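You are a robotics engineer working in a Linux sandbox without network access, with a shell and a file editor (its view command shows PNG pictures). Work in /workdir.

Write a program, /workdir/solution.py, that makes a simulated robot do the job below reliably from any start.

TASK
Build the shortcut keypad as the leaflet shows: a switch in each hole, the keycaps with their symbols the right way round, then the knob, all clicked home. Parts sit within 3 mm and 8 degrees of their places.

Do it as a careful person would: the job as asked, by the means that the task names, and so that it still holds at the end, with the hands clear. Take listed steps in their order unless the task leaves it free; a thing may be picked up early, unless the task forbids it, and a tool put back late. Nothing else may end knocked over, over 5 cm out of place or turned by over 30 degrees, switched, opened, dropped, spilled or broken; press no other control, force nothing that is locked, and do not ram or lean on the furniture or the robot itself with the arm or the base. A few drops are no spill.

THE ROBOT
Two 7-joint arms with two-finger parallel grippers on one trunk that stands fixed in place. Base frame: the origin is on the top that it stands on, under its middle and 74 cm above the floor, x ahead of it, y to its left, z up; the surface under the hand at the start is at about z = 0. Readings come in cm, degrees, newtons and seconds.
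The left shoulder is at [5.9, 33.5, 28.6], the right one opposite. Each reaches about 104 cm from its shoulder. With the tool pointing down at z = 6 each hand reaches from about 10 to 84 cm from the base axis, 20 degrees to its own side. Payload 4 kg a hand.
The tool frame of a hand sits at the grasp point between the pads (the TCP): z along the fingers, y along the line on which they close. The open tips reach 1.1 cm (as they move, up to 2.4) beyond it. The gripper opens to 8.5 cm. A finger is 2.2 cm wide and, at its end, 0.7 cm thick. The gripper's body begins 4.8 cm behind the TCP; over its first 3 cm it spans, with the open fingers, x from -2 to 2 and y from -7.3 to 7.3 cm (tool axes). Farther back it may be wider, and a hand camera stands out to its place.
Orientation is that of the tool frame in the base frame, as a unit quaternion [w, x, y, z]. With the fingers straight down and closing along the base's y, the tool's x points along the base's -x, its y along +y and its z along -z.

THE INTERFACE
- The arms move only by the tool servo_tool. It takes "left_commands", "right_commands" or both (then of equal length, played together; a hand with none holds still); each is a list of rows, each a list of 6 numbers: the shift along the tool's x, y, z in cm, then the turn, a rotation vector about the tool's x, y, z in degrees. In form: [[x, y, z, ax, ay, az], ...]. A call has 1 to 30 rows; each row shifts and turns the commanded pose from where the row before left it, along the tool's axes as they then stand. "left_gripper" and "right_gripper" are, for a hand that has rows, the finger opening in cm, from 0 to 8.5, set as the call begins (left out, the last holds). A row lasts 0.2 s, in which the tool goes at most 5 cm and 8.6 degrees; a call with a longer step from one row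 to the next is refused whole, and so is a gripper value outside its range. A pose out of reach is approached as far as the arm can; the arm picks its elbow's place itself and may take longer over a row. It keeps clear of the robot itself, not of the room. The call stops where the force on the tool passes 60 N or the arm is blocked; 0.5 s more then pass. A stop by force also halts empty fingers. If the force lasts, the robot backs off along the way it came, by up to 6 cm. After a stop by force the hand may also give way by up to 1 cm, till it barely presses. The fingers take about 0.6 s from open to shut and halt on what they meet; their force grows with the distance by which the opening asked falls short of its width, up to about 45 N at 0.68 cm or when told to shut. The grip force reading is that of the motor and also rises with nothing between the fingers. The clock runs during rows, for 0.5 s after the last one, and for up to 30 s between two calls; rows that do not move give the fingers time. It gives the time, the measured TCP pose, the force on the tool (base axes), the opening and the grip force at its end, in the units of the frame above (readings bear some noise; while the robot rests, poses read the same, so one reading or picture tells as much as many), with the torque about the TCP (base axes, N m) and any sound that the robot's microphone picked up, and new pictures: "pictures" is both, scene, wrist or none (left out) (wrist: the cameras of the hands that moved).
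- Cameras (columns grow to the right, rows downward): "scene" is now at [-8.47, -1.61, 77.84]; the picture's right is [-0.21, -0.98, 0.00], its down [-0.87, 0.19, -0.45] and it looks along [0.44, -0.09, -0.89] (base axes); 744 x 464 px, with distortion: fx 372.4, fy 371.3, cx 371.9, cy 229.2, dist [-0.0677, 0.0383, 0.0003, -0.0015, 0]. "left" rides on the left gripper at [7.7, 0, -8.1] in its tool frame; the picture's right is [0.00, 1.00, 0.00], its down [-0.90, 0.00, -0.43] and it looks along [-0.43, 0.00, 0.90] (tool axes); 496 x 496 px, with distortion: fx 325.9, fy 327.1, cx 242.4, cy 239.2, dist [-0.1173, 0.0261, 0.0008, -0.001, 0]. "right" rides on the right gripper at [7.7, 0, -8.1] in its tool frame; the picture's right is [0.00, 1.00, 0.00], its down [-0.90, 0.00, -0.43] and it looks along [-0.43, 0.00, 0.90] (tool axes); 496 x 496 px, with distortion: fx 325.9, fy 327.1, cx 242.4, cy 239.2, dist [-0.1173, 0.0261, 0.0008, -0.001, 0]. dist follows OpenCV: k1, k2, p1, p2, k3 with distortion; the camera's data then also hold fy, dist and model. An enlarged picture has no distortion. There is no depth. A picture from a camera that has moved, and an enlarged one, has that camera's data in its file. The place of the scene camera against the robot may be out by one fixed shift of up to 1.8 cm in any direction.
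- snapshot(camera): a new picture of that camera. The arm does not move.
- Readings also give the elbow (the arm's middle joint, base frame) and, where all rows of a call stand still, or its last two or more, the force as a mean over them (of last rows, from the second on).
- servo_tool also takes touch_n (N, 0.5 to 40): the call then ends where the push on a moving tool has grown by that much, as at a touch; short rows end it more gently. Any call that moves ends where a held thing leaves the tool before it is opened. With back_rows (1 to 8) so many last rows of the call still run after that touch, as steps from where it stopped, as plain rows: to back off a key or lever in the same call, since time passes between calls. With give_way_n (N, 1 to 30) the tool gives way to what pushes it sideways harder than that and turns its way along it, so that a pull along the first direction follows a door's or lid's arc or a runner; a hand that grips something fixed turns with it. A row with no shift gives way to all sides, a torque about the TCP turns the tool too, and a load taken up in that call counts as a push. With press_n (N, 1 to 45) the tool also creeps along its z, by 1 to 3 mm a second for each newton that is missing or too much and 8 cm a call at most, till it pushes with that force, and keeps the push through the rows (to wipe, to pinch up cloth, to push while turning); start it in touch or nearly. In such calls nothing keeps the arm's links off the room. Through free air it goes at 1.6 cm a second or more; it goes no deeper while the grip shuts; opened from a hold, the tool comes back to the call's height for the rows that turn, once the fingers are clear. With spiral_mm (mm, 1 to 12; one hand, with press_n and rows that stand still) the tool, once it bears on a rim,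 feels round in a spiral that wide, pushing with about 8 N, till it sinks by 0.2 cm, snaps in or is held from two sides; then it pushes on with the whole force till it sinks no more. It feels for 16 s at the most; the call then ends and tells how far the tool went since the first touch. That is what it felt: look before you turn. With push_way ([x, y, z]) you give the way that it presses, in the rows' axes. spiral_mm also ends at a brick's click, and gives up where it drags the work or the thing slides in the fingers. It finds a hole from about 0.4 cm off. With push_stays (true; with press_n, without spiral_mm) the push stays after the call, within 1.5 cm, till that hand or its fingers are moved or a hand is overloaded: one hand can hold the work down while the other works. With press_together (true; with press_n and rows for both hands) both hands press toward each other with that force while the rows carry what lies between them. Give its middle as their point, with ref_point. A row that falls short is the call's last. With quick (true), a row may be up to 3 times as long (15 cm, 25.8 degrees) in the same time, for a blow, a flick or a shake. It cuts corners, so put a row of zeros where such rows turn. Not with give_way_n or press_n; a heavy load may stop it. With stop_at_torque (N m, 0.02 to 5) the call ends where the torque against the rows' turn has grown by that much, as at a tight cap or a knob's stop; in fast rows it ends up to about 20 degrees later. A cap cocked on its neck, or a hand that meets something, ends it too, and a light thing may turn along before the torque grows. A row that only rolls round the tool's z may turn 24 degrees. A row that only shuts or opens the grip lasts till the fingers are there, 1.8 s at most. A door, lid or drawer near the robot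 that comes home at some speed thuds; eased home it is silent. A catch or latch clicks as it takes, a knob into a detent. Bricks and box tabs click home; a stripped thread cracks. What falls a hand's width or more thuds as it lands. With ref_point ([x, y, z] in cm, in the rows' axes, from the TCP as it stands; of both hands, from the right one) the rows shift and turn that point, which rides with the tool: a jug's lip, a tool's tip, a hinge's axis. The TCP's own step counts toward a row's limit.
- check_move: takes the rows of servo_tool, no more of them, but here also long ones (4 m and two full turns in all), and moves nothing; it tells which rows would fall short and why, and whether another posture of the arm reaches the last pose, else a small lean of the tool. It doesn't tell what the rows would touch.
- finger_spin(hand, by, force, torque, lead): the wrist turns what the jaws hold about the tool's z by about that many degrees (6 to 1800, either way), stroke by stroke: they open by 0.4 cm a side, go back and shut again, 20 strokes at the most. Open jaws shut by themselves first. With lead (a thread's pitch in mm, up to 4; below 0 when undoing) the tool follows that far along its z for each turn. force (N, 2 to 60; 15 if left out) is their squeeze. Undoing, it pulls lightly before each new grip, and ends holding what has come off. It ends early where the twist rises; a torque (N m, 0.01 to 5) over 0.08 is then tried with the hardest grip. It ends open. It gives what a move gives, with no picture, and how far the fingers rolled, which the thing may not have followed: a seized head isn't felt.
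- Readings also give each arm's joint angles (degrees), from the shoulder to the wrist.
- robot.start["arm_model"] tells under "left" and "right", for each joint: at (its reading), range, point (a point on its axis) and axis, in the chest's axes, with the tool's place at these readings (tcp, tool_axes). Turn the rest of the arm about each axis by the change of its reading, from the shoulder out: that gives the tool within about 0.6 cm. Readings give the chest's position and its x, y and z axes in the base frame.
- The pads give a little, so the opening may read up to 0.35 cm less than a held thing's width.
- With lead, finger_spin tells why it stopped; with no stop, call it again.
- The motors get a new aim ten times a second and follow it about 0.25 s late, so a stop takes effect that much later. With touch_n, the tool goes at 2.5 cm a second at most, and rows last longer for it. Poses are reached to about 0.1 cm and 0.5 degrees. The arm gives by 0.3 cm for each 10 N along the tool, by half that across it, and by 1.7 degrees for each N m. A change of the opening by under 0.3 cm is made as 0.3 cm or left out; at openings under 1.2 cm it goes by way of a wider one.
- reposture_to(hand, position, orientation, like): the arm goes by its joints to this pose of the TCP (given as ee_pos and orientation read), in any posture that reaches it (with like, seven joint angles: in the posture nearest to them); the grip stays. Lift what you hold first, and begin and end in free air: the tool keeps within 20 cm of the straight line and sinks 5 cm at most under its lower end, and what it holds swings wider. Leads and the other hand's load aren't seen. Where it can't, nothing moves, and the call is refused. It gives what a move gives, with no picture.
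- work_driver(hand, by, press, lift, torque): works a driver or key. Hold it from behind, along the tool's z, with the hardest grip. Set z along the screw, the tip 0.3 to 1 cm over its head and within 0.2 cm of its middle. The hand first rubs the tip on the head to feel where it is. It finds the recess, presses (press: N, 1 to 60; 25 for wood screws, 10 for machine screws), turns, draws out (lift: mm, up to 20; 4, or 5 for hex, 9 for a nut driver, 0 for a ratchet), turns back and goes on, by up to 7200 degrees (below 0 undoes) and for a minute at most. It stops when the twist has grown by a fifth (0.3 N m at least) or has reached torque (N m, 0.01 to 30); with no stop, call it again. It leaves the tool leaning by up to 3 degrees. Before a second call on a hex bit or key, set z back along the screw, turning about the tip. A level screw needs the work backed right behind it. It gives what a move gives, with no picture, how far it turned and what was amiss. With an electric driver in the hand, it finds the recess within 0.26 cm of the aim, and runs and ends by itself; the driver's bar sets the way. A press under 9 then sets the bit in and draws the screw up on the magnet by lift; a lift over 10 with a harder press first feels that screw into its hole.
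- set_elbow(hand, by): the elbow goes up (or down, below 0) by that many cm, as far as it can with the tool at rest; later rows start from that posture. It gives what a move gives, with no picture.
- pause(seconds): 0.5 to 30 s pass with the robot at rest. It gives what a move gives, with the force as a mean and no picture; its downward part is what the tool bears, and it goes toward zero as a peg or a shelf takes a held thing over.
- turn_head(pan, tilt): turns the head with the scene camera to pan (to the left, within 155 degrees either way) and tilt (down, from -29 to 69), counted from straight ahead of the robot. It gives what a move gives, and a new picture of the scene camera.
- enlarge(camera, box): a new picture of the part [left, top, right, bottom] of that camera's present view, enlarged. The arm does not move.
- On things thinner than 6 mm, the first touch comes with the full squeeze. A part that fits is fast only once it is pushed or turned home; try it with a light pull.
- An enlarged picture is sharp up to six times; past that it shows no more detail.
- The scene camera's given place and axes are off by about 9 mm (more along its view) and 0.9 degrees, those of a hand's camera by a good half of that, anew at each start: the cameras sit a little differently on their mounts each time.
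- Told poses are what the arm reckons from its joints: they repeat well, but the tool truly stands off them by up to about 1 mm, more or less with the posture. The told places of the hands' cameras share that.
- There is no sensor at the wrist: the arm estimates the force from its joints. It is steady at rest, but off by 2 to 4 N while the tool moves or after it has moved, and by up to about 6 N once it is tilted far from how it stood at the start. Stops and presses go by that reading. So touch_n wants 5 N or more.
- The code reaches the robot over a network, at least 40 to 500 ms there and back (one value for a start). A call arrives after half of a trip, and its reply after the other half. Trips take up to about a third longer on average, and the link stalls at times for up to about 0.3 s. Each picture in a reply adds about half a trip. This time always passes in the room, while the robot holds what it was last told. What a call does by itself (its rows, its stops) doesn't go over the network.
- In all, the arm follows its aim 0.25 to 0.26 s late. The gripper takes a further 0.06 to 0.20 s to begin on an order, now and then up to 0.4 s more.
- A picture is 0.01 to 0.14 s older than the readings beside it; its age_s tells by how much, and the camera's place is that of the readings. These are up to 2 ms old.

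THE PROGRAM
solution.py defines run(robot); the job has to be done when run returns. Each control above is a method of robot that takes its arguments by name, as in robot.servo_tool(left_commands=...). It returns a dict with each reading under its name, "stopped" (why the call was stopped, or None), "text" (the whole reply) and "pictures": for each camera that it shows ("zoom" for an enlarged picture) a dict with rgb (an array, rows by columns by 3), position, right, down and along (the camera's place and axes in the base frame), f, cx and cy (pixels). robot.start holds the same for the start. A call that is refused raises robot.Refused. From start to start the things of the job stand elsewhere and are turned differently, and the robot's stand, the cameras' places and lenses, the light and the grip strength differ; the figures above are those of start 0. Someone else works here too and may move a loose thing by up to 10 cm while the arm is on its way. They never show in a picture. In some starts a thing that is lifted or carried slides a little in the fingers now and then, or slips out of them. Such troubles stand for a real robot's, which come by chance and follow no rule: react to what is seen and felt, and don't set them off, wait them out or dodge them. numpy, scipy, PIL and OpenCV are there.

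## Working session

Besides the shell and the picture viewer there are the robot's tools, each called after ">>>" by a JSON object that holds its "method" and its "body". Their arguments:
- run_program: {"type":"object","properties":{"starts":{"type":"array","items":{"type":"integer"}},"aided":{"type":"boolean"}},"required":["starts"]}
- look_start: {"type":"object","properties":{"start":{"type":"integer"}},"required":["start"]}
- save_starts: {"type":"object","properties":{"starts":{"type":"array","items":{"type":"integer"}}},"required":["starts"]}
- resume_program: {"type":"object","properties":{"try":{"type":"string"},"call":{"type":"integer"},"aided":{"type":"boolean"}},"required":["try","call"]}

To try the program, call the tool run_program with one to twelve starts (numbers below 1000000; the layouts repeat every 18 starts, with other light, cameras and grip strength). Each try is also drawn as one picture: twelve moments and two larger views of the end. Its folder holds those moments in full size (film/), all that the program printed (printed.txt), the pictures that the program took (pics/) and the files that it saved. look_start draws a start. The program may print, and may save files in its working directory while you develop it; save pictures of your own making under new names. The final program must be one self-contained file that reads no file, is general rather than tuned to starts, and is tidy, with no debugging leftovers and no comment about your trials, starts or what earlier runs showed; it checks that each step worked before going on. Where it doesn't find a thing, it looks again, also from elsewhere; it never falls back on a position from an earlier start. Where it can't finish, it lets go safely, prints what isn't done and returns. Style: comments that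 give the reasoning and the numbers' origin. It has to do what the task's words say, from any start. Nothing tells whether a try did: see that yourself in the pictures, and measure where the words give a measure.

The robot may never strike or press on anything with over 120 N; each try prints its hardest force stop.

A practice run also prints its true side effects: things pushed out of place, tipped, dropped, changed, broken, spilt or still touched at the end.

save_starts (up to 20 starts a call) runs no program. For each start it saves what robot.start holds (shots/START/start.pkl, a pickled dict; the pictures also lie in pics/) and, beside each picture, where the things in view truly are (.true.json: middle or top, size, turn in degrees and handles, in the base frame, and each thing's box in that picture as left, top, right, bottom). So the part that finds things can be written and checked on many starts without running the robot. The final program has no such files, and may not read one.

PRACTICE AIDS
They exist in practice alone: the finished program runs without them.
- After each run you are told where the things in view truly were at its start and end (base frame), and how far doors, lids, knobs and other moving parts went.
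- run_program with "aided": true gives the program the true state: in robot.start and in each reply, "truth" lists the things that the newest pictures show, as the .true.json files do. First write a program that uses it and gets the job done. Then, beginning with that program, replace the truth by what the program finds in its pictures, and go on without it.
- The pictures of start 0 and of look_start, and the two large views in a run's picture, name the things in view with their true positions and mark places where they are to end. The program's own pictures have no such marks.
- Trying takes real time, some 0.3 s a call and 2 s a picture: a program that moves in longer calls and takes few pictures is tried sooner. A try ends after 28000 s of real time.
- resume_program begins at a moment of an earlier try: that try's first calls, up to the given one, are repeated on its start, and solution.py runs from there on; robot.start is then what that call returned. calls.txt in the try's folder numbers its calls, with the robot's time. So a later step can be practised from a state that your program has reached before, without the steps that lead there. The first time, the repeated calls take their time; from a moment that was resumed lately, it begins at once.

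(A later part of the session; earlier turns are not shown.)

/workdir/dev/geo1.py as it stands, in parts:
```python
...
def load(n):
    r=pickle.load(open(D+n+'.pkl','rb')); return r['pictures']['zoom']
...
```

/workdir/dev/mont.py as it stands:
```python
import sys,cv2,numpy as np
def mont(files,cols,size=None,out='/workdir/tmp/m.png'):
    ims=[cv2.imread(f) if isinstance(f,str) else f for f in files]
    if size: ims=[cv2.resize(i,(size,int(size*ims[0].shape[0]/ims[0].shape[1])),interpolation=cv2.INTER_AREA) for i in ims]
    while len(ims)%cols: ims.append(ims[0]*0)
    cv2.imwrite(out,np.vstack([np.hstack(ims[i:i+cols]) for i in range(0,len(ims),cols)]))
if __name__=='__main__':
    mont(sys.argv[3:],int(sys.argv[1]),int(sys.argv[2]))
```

```bash
cd /workdir && sed -n 311,610p src/30_vision.py
```

```text
def calibrate(camera, sightings, keypad, doubt):
    """Sets the camera's mount and tint by views of the bare keypad: (view, pose fitted in it).

    doubt is that about the keypad's x, y and yaw. Gives the keypad's better pose, and the
    share of its edges that the views then confirm.
    """
    # The plate's outline looks the same after half a turn.
    sightings = [(view, pose @ frame(yaw=0 if pose[:2, 0] @ keypad[:2, 0] > 0 else 180))
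                 for view, pose in sightings]
    # The mounts are told to be off by about a centimetre and a degree at most.
    change, spread = np.zeros(9), np.r_[np.ones(6), doubt]

    def placed(trial):
        return keypad @ frame((trial[6], trial[7], 0), trial[8])

    def misses(trial, view, points, found, across):
        pixels = view.project(apply(placed(trial), points), view.told @ nudge(trial))
        return ((pixels - found) * across).sum(axis=1)

    def all_misses(trial):
        return np.concatenate([trial / spread] + [
            misses(trial, *match) * weight * 10 / len(weight) ** 0.5 for *match, weight in matches])

    for reach in (1.5, 6, 3, 2.5):
        matches = [(view, *match_edges(view, PLATE, pose, reach)) for view, pose in sightings]
        matches = [match for match in matches if len(match[-1])]
        change = least_squares(all_misses, change, loss="soft_l1").x
        camera.mount = nudge(change)
        # From here on the edges are sought where all the views together put them.
        sightings = [(view.remounted(camera.mount), placed(change)) for view, _ in sightings]
    support = np.mean([np.mean((np.abs(misses(change, *match)) < 2) & (weight > 0.15))
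                       for *match, weight in matches])
    whites = np.array([white_of(*sighting) for sighting in sightings])
    camera.tint = np.median(whites / whites.mean(axis=1, keepdims=True), axis=0)
    camera.white = whites.mean(axis=1).max()
    note("calibrate", camera.name, len(sightings), change.round(3), "rms px", round(float(np.sqrt((all_misses(change)[9:] ** 2).sum() / len(sightings)) / 10), 2), camera.tint.round(2), round(camera.zero, 3), round(support, 2), whites.mean(axis=1).round())  #dbg
    return placed(change), support


def sheet_pose(x, y, yaw):
    return frame((x, y, 0.2), yaw, roll=90 - SHEET_LEAN)


def find_leaflet(view, keypad):
    """The pose of the leaflet's stand, or None. It is sought facing the keypad, within 55 cm."""
    sheet = leaflet_print()
    bright = view.image.min(axis=2)

    def matcher(cell, blur):
        rows, columns = np.mgrid[3:sheet.shape[0] - 2:cell, 3:sheet.shape[1] - 2:cell]
        points = np.c_[(columns.ravel() + 0.5) / 4 - SHEET_WIDTH / 2,
                       SHEET_HEIGHT - (rows.ravel() + 0.5) / 4, np.zeros(rows.size)]
        wanted = cv2.GaussianBlur(sheet, (0, 0), 4 * blur)[rows, columns].ravel()
        wanted = unit(wanted - wanted.mean())
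        soft = cv2.GaussianBlur(bright, (0, 0), blur / view.pixel_size(keypad[:3, 3]))

        def correlation(pose, shifts):
            pixels = view.project(apply(pose, points) + shifts[:, None]).astype(np.float32)
            seen = cv2.remap(soft, pixels, None, cv2.INTER_LINEAR)
            return unit(seen - seen.mean(axis=1, keepdims=True)) @ wanted
        return points, correlation

    rough, tries = matcher(8, 0.8)[1], []
    in_front = plane_grid(frame((0, 30, 0)), 35, 25, 1.5).reshape(-1, 3)
    for yaw in range(0, 360, 5):
        shifts = apply(frame((*keypad[:2, 3], 0), yaw), in_front)
        scores = rough(sheet_pose(0, 0, yaw), shifts)
        tries.append((scores.max(), (*shifts[scores.argmax(), :2], yaw)))
    fine, results = matcher(3, 0.3)[1], []
    for _, start in sorted(tries, reverse=True)[:8]:
        simplex = np.vstack([start, start + np.diag([1.0, 1.0, 3.0])])
        results.append(minimize(lambda place: -fine(sheet_pose(*place), np.zeros((1, 3)))[0], start,
                                method="Nelder-Mead",
                                options=dict(initial_simplex=simplex, xatol=0.05, fatol=1e-3)))
    best = min(results, key=lambda result: result.fun)
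    note("leaflet", best.x.round(1), [round(-float(r.fun), 2) for r in results])  #dbg
    return frame((*best.x[:2], 0), best.x[2]) if -best.fun > 0.58 else None


# Scores from which a thing counts as a part where one is expected, from which it does so
# anywhere, and from which no other reading is tried. Marks and shadows score under 0.5.
PLAUSIBLE, LIKELY, SURE = 0.58, 0.68, 0.77
# The doubt about a reading's pose: upright on the bench, tipped over, or lying anyhow.
UPRIGHT, TIPPED = (0.2, 0.2, 0.03, 6, 0, 0), (0.1, 0.1, 0.1, 3, 3, 3)
ANYHOW = (0.5, 0.5, 0.5, 12, 12, 12)


@dataclass(eq=False)
class Part:
    """A loose part as last seen. Its kind is None for a thing that is only in the way."""
    kind: Kind
    pose: np.ndarray
    score: float

    @property
    def middle(self):
        return apply(self.pose, (0, 0, self.kind.height / 2 if self.kind else 0.8))


def lowest(shape, pose):
    return min(apply(pose, solid.corners)[:, 2].min() for solid in shape)


def centred(kind, pose):
    """The pose of a part whose middle is at the given one."""
    return pose @ frame((0, 0, -kind.height / 2))


def on_the_bench(kind, tilts):
    """The poses of a part's middle as it rests at these tilts, at every turn."""
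    for tilt in tilts:
        height = -lowest(kind.shape, centred(kind, frame(pitch=tilt)))
        for yaw in range(0, 360 // kind.symmetry if tilt in (0, 180) else 360, 15):
            yield frame((0, 0, height), yaw, tilt)


def every_way(kind, height):
    """Poses of a part's middle that are about 20 degrees apart in all directions."""
    for tilt in range(0, 181, 20):
        for yaw in np.linspace(0, 360, int(1 + 17 * np.sin(np.radians(tilt))), endpoint=False):
            for spin in range(0, 360 // kind.symmetry, 18):
                yield frame((0, 0, height), yaw, tilt) @ frame(yaw=spin)


def same_hue(colours, kind):
    """Whether the colours are within 10 degrees of the kind's, as directions in RGB space."""
    return unit(colours) @ unit(kind.shape[0].colour) > 0.985


def recognise(view, point, ground, kind, postures):
    """Readings of the blot at a point as that kind of part, best first; none for other colours.

    The part is drawn in each posture and slid over the picture. The score is the share of the
    blot's difference from the bare ground, a function of a grid, that the drawing accounts for.
    """
    step = float(np.clip(view.pixel_size(point), 0.07, 0.1))
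    plane = facing(view.eye, point)
    patch, inner = plane_grid(plane, 2.3, 2.3, step), plane_grid(plane, 1.5, 1.5, step)
    seen = view.at_grid(patch)[0]
    if same_hue(seen[np.linalg.norm(patch - point, axis=2) < 1.5], kind).mean() < 0.06:
        return []
    odd = ((seen - ground(patch)) ** 2).sum(axis=2)
    gain = odd - (seen ** 2).sum(axis=2)
    round_blot = (np.linalg.norm(inner - point, axis=2) < 1.5).astype(np.float32)
    blot = cv2.matchTemplate(odd, round_blot, cv2.TM_CCORR).max()
    margin, parts = (len(patch) - len(inner)) // 2, []
    for posture in postures:
        pose = centred(kind, shifted(posture, point - posture[:3, 3]))
        drawn, which = render([(kind.shape, pose)], view.eye, inner)
        mask = (which == 0).astype(np.float32)
        drawn = cv2.GaussianBlur(drawn, (0, 0), 0.7) * (
            mask / (cv2.GaussianBlur(mask, (0, 0), 0.7) + 1e-6))[..., None]
        # The light differs from place to place, but not so much that white passes as black.
        overlap, power = cv2.matchTemplate(seen, drawn, cv2.TM_CCORR), (drawn ** 2).sum()
        light = np.clip(overlap / power, 0.35 * view.white, 1.8 * view.white)
        score = (cv2.matchTemplate(gain, mask, cv2.TM_CCORR) + light * (2 * overlap - light * power)) / blot
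        row, column = np.unravel_index(score.argmax(), score.shape)
        middle = apply(plane, ((column - margin) * step, (row - margin) * step, 0))
        middle = view.at_height(middle, posture[2, 3])
        parts.append(Part(kind, shifted(pose, middle - point), float(score[row, column])))
    return sorted((part for part in parts if part.score > 0.28), key=lambda part: -part.score)


def refine(view, part, spread):
    """The part with its edges fitted, and scored by how well the picture then agrees."""
    shape, pixel = part.kind.shape, view.pixel_size(part.middle)
    reaches = np.maximum(np.array([0.16, 0.1, 0.05]) / pixel, 1.5)
    pose, support = fit_edges(view, shape, part.pose, spread, reaches)
    # The outline says nothing about the symbol's way round.
    turns = [pose @ frame(yaw=yaw) for yaw in range(0, 360 // part.kind.symmetry, 90)]
    scores = [likeness(view, shape, turned) for turned in turns]
    result = Part(part.kind, turns[np.argmax(scores)], (part.score + support + max(scores)) / 3)
    result.dbg = (round(part.score, 2), round(support, 2), np.round(scores, 2).tolist())  #dbg
    return result


def in_sight(view, point):
    """Whether a part with its middle there would be in the picture, and mostly uncovered."""
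    outline = apply(facing(view.eye, point), np.c_[disc(1.3, 8), np.zeros(8)])
    which, _, _, depth = cast(view.blockers, view.eye, np.vstack([point, outline]))
    hidden = (which >= 0) & (depth < 1 + 1.0 / np.linalg.norm(point - view.eye))
    return not hidden[0] and hidden.sum() <= 3 and view.inside(view.project(outline)).all()


def bare_ground(top):
    """A view from above, in cells of 0.1 cm, with the small things wiped out."""
    # A median over 5 cm keeps a mat's edges, but not a narrow strip between two mats. Such a
    # strip is restored by medians along lines, 6.4 cm long.
    levels = np.clip(top, 0, 255).astype(np.uint8)
    bare = cv2.medianBlur(levels, 51).astype(np.float32)
    least = 0.4 * np.linalg.norm(top - bare, axis=2)
    padded = np.pad(levels, ((32, 32), (32, 32), (0, 0)), mode="edge")
    for step in disc(8, 16)[:8]:
        starts = np.round(32 + np.outer(range(-4, 5), step)).astype(int)
        line = np.stack([padded[y:y + top.shape[0], x:x + top.shape[1]] for x, y in starts], axis=-1)
        along = np.sort(line, kind="stable")[..., 4]
        miss = np.linalg.norm(top - along, axis=2)
        bare[miss < least] = along[miss < least]
        least = np.minimum(least, miss)
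    return bare


def find_blots(view, around, half, known=(), kind=None):
    """Where the view differs from the bare ground and from the known bodies on it; with a kind,
    only by that kind's hue.

    Gives such points within half cm of a point and at its height, the plainest first, and a
    function that gives the colours that were to be expected at a grid.
    """
    step = 0.1
    grid = plane_grid(frame(around), half + 3, half + 3, step)
    top, visible = view.at_grid(grid)
    drawn, which = render(known, view.eye, grid)
    drawn[which < 0] = (np.median(top[which < 0], axis=0) + 1) / 128
    drawn[which >= 0] *= view.white / 128
    drawn = cv2.GaussianBlur(drawn, (0, 0), 0.6)
    # Dividing by the drawing leaves only the light, the ground's pattern and what is unknown.
    bare = bare_ground(top / drawn) * drawn
    odd = np.linalg.norm(top - bare, axis=2) / (bare.mean(axis=2) + 20)
    if kind is not None:
        visible &= cv2.dilate(same_hue(top, kind).astype(np.uint8), np.ones((5, 5))) > 0
    heat = cv2.GaussianBlur(np.minimum(odd, 0.7) * visible, (0, 0), 0.55 / step)

    def ground(points):
        cells = (view.at_height(points, around[2]) - grid[0, 0])[..., :2] / step
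        return cv2.remap(bare, cells.astype(np.float32), None, cv2.INTER_LINEAR,
                         borderMode=cv2.BORDER_REPLICATE)

    find_blots.dbg = top, bare, heat  #dbg
    points = [grid[peak] for peak in local_peaks(heat, 19, 0.17)]
    return [point for point in points if np.abs(point - around).max() < half], ground


def find_parts(view, around, half, tipped=None, clutter=(), expected=False):
    """The small things that lie on the bench within half cm of a point, and are in sight.

    Parts are taken to stand upright, but for those of the kind that may have tipped over. On
    its back or side a part is easily confused, so known clutter is never read as one. It can
    also show nothing but a blank face, which is enough if it is expected at that point.
    """
    def refined(readings, spread):
        # A triangle fits its symbol at three turns; only the outline tells them apart.
        for reading in readings[:4]:
            part = refine(view, reading, spread)
            yield part
            if part.score > 0.85:
                return

    blots, ground = find_blots(view, np.r_[around[:2], 0.8], half)
    parts = []
    for point in (point for point in blots if in_sight(view, point)):
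        upright = [recognise(view, point, ground, kind, on_the_bench(kind, [0])) for kind in KINDS]
        upright = sorted(filter(None, upright), key=lambda readings: -readings[0].score)
        options = [part for readings in upright[:2] for part in refined(readings, UPRIGHT)]
        if (tipped and all(part.score < SURE or part.kind is tipped for part in options)
                and all(np.linalg.norm(point - thing.middle) > 1.2 for thing in clutter)):
            postures = on_the_bench(tipped, tipped.rests)
            options += refined(recognise(view, point, ground, tipped, postures), TIPPED)
        part = max(options, key=lambda part: part.score, default=None)
        if options: note("   blot", point[:2].round(1), [(o.kind.name[:6], round(tilt_of(o.pose)), round(o.score, 2), o.dbg) for o in sorted(options, key=lambda o: -o.score)[:2]], level=3)  #dbg
        awaited = expected and part and part.kind is tipped and np.linalg.norm(point - around) < 2.5
        if part is None or part.score < (PLAUSIBLE if awaited else LIKELY):
            part = Part(None, frame((*point[:2], 0)), 0.0)
        parts.append(part)
    # A part and its shadow can make two blots.
    parts.sort(key=lambda part: -part.score)
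    return [part for index, part in enumerate(parts)
            if all(np.linalg.norm(part.middle - other.middle) > 1 for other in parts[:index])]


def find_stray(view, kind, keypad, fitted):
    """A part of that kind that lies on or against the keypad in any posture, or None."""
    hand, built = view.blockers, [(keypad_shape(fitted), keypad)]
    view = copy.copy(view)
    view.blockers = hand + built
    blots, ground = find_blots(view, keypad[:3, 3], 11, built, kind)
    near = oblong(*PLATE_HALF).max(axis=0) + 3.5
    options = []
    for point in blots:
        if (np.abs(apply(inverse(keypad), point)[:2]) > near).any() or cast(hand, view.eye, point[None])[0] >= 0:
            continue
        # The part's middle is about 0.8 cm over the low or the high things that are seen round it.
        beside = point + np.c_[disc(0.9, 12), np.zeros(12)]
        which, _, _, depth = cast(built, view.eye, beside)
        floor = np.where(which < 0, 0, view.eye[2] + (point[2] - view.eye[2]) * depth)
        low, high = np.percentile(floor, (20, 70))
        for height in np.linspace(low, high, 1 + int((high - low) / 0.9)) + 0.8:
            readings = recognise(view, view.at_height(point, height), ground, kind, every_way(kind, height))
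            found = [refine(view, reading, ANYHOW) for reading in readings[:12]]
            options += found
            note("   stray?", point.round(1), round(height, 1), [(o.middle.round(1).tolist(), round(tilt_of(o.pose)), round(o.score, 2), o.dbg) for o in sorted(found, key=lambda o: -o.score)[:1]], level=2)  #dbg
    best = max(options, key=lambda part: part.score, default=None)
    return best if best and best.score > PLAUSIBLE else None
```

```bash
cd /workdir && ls runs | head -30; ls runs/001*/ runs/001*/pics | head -60; ls tmp | head -80; ls shots/3 shots/3/pics
```

```text
002_start0
003_start0
003_start1
003_start2
003_start3
003_start4
003_start5
003_start6
003_start7
003_start8
004_start0
005_start0
006_start0
007_start0
008_start0
009_start0
009_start1
010_start0
010_start1
011_start0
012_start0
013_start2
014_start0
014_start1
014_start2
014_start3
015_start1
016_start1
016_start4
016_start5
a.txt
b.txt
c.py
chk.txt
e.py
edit1.py
edit2.py
edit3.py
edit4.py
edit5.py
exp_head.py
h.py
h0.png
h1.png
h10.png
h11.png
h2.png
h3.png
h371.png
h4.png
h408.png
h411.png
h414.png
h5.png
h6.png
h7.png
h8.png
h9.png
held.pkl
kt.py
kt2.py
m.png
p.py
rect.png
sc0.png
sc1.png
sc2.png
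sc3.png
sc4.png
scenecal.pkl
side.py
sol_010.py
src_run021
t.py
t1.py
t2.py
t3.py
t4.py
vision_old.py
shots/3:
pics
start.pkl

shots/3/pics:
000_left.json
000_left.png
000_left.true.json
000_right.json
000_right.png
000_right.true.json
000_scene.json
000_scene.png
000_scene.true.jsonls: cannot access 'runs/001*/': No such file or directory
ls: cannot access 'runs/001*/pics': No such file or directory
```

```bash
cd /workdir && ls runs/002_start0/pics | head -40; ls runs/003_start3/pics runs/003_start7/pics| head -60; python - <<'E'
import json
t=json.load(open('shots/3/pics/000_scene.true.json'))
t=t if isinstance(t,list) else t.get('things',t)
for x in t: print(str(x)[:260])
E
```

```text
{'name': 'shortcut keypad', 'centre': [41.6, -10.8, 1.5], 'size': [14.4, 8.4, 2.9], 'yaw': 66.0, 'tilt': 0, 'foot_top_z': [0.0, 2.9], 'box': [384, 207, 454, 258]}
{'name': 'key mechanism', 'centre': [48.0, 4.9, 0.8], 'size': [1.6, 1.6, 1.5], 'yaw': -74.0, 'tilt': 0, 'foot_top_z': [0.0, 1.5], 'box': [349, 206, 357, 215]}
{'name': 'key mechanism', 'centre': [28.7, 1.6, 0.8], 'size': [1.6, 1.6, 1.5], 'yaw': -98.0, 'tilt': 0, 'foot_top_z': [0.0, 1.5], 'box': [361, 278, 368, 287]}
{'name': 'key mechanism', 'centre': [43.8, 10.3, 0.8], 'size': [1.6, 1.6, 1.5], 'yaw': -39.0, 'tilt': 0, 'foot_top_z': [0.0, 1.5], 'box': [325, 221, 334, 229]}
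{'name': 'key mechanism', 'centre': [56.0, -18.2, 0.8], 'size': [1.6, 1.6, 1.5], 'yaw': 124.0, 'tilt': 0, 'foot_top_z': [0.0, 1.5], 'box': [440, 182, 448, 189]}
{'name': 'key mechanism', 'centre': [21.6, -2.3, 0.8], 'size': [1.6, 1.6, 1.5], 'yaw': -76.0, 'tilt': 0, 'foot_top_z': [0.0, 1.5], 'box': [379, 310, 388, 319]}
{'name': 'key mechanism', 'centre': [33.7, 14.3, 0.8], 'size': [1.6, 1.6, 1.5], 'yaw': -149.0, 'tilt': 0, 'foot_top_z': [0.0, 1.5], 'box': [304, 258, 313, 267]}
{'name': 'key mechanism', 'centre': [62.1, 12.1, 0.8], 'size': [1.6, 1.6, 1.5], 'yaw': 11.0, 'tilt': 0, 'foot_top_z': [0.0, 1.5], 'box': [324, 163, 330, 171]}
{'name': 'key mechanism', 'centre': [24.9, 10.6, 0.8], 'size': [1.6, 1.6, 1.5], 'yaw': -53.0, 'tilt': 0, 'foot_top_z': [0.0, 1.5], 'box': [317, 294, 328, 304]}
{'name': 'key mechanism', 'centre': [30.9, -21.6, 0.8], 'size': [1.6, 1.6, 1.5], 'yaw': 83.0, 'tilt': 0, 'foot_top_z': [0.0, 1.5], 'box': [467, 270, 474, 278]}
{'name': 'red keycap', 'centre': [63.4, -13.0, 0.6], 'size': [1.8, 1.8, 1.2], 'yaw': -42.0, 'tilt': 0, 'foot_top_z': [0.0, 1.3], 'box': [417, 159, 427, 168]}
{'name': 'green keycap', 'centre': [62.7, -19.5, 0.6], 'size': [1.8, 1.8, 1.2], 'yaw': 85.0, 'tilt': 0, 'foot_top_z': [0.0, 1.3], 'box': [443, 162, 450, 170]}
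{'name': 'yellow keycap', 'centre': [54.8, -7.3, 0.6], 'size': [1.8, 1.8, 1.2], 'yaw': 11.0, 'tilt': 0, 'foot_top_z': [0.0, 1.3], 'box': [397, 184, 406, 194]}
{'name': 'black keycap', 'centre': [61.5, -3.6, 0.6], 'size': [1.8, 1.8, 1.2], 'yaw': 8.0, 'tilt': 0, 'foot_top_z': [0.0, 1.3], 'box': [383, 165, 391, 173]}
{'name': 'blue keycap', 'centre': [52.2, -12.7, 0.6], 'size': [1.8, 1.8, 1.2], 'yaw': 158.0, 'tilt': 0, 'foot_top_z': [0.0, 1.3], 'box': [419, 192, 428, 202]}
{'name': 'white keycap', 'centre': [78.7, 1.6, 0.6], 'size': [1.8, 1.8, 1.2], 'yaw': 68.0, 'tilt': 0, 'foot_top_z': [0.0, 1.3], 'box': [363, 119, 372, 128]}ls: cannot access 'runs/002_start0/pics': No such file or directory
ls: cannot access 'runs/003_start3/pics': No such file or directory
ls: cannot access 'runs/003_start7/pics': No such file or directory
```

```bash
cd /workdir && ls runs/003_start3 runs/002_start0; head -12 runs/003_start3/calls.txt | cut -c1-200; ls dev; ls *.png *.py 2>/dev/null; df -h . | tail -1; du -sh runs
```

```text
runs/002_start0:
a_leaf.pkl
a_leaf.png
a_leaf2.pkl
a_leaf2.png
a_leaf3.pkl
a_leaf3.png
a_leaf4.pkl
a_leaf4.png
a_leaf5.pkl
a_leaf5.png
a_pad.pkl
a_pad.png
a_scene.pkl
a_scene.png
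b_pad.pkl
b_pad.png
b_right.pkl
b_right.png
c_right.pkl
c_right.png
c_sw.pkl
c_sw.png
calls.txt
d_caps.pkl
d_caps.png
d_right.pkl
d_right.png
film.png
printed.txt
solution.py

runs/003_start3:
calls.txt
film.png
leafA.pkl
leafA.png
leafB.pkl
leafB.png
printed.txt
scene.pkl
scene.png
solution.py
1 1.2 s servo_tool
2 2.6 s servo_tool
3 6.4 s servo_tool
4 9.0 s servo_tool
5 10.2 s turn_head
6 10.5 s enlarge
7 10.9 s enlarge
base.py
brief.py
build.py
callof.py
ed.py
fake.py
geo1.py
geo2.py
geo3.py
geo4.py
geo5.py
geo6.py
held_set.py
inject_drop.py
inject_green.py
inject_probe.py
inject_wedge.py
kset.py
lib.py
mont.py
showlog.sh
stats.py
story.py
stray_set.py
survey_test.py
t1.py
t1a.py
t2.py
t3.py
t4.py
t5.py
t5b.py
t6.py
t7.py
t8.py
solution.py
/dev/vda        252G  3.0G   79G   4% /
1.6G	runs
```

```bash
cd /workdir && python dev/mont.py 3 620 runs/003_start{0,1,2,3,4,5,6,7,8}/leafB.png; python -c "
from PIL import Image; print(Image.open('tmp/m.png').size)"
```

```text
(1860, 1155)
```

View /workdir/tmp/m.png

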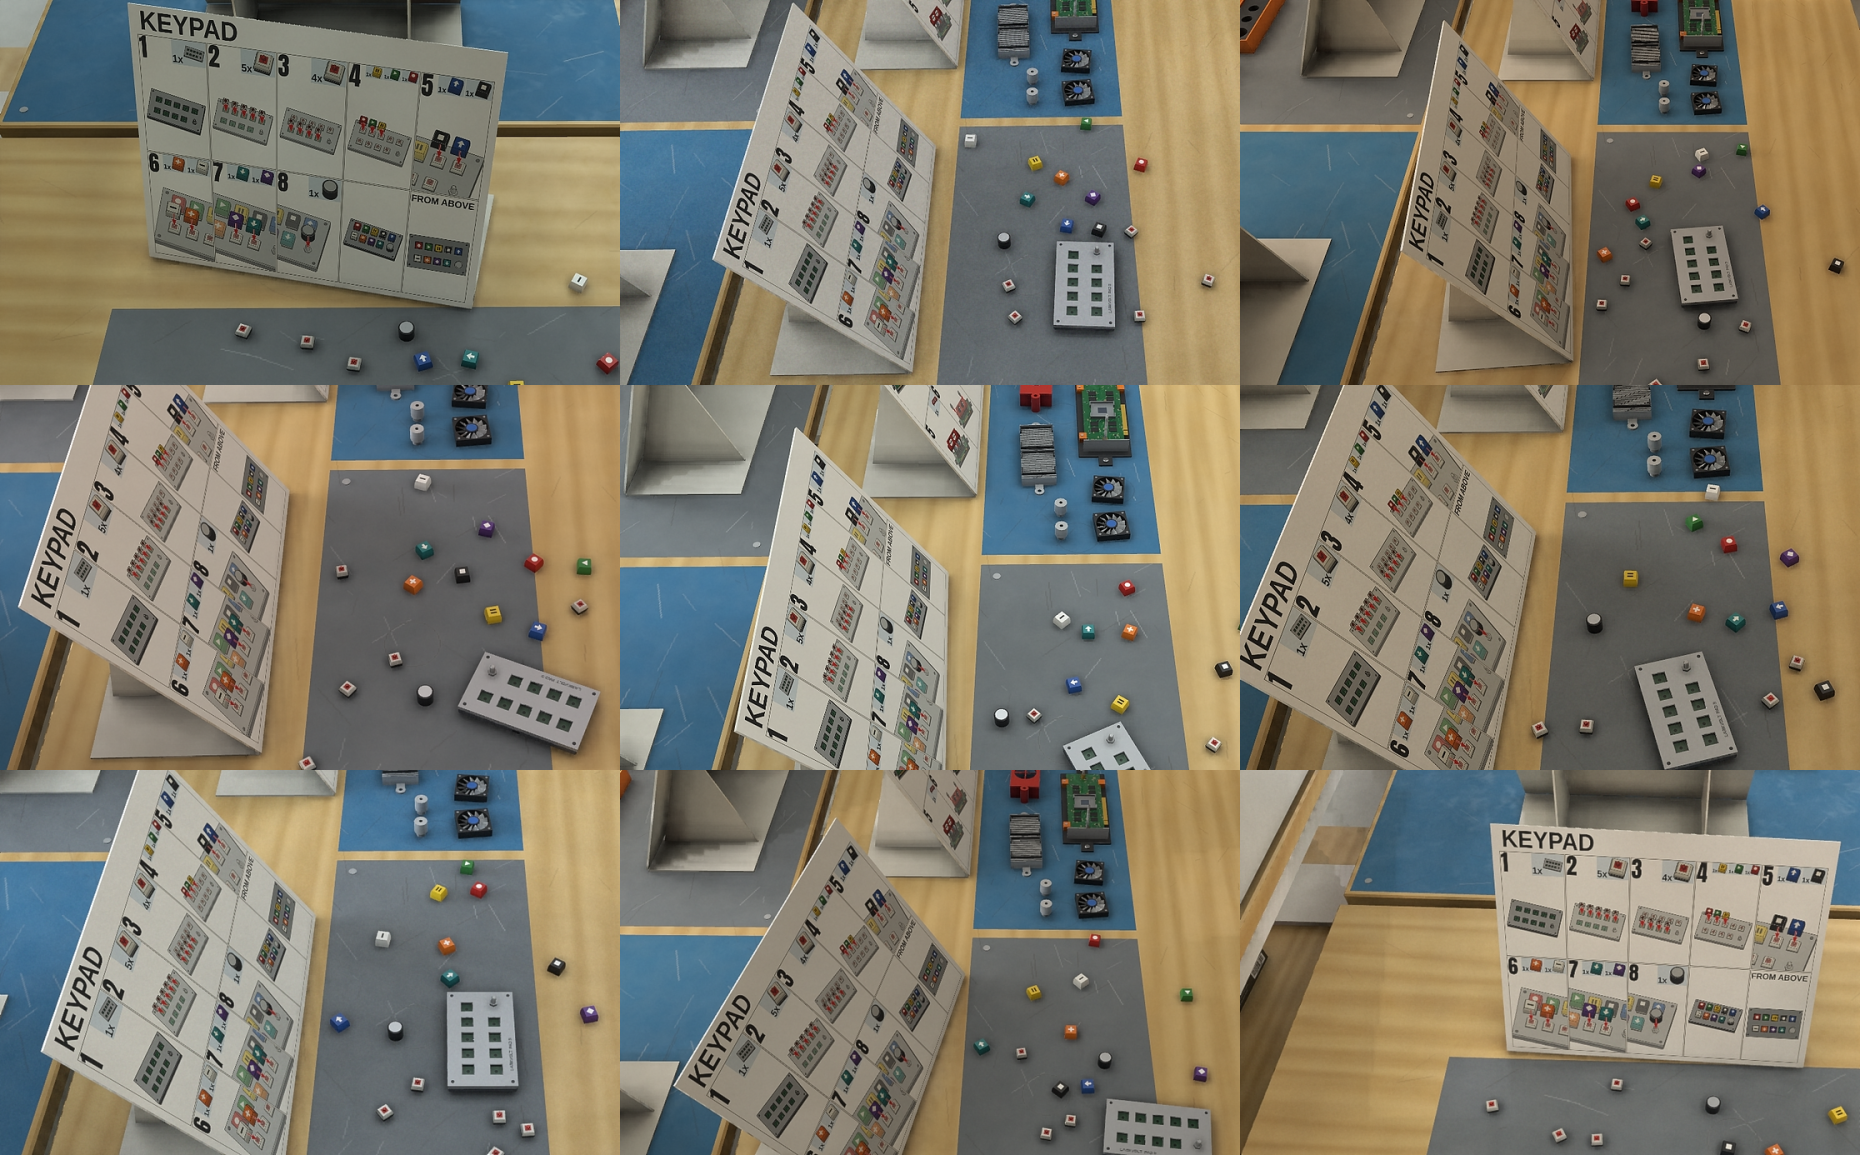

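```bash
cd /workdir && f=$(ls runs/021_start26/pics/*_left.png runs/021_start26/pics/*_right.png 2>/dev/null | sort -t/ -k4 -n | tail -1); echo $f; python dev/mont.py 3 520 runs/002_start0/a_leaf{2,3,4,5}.png $f
```

```text
runs/021_start26/pics/3017_right.png
```

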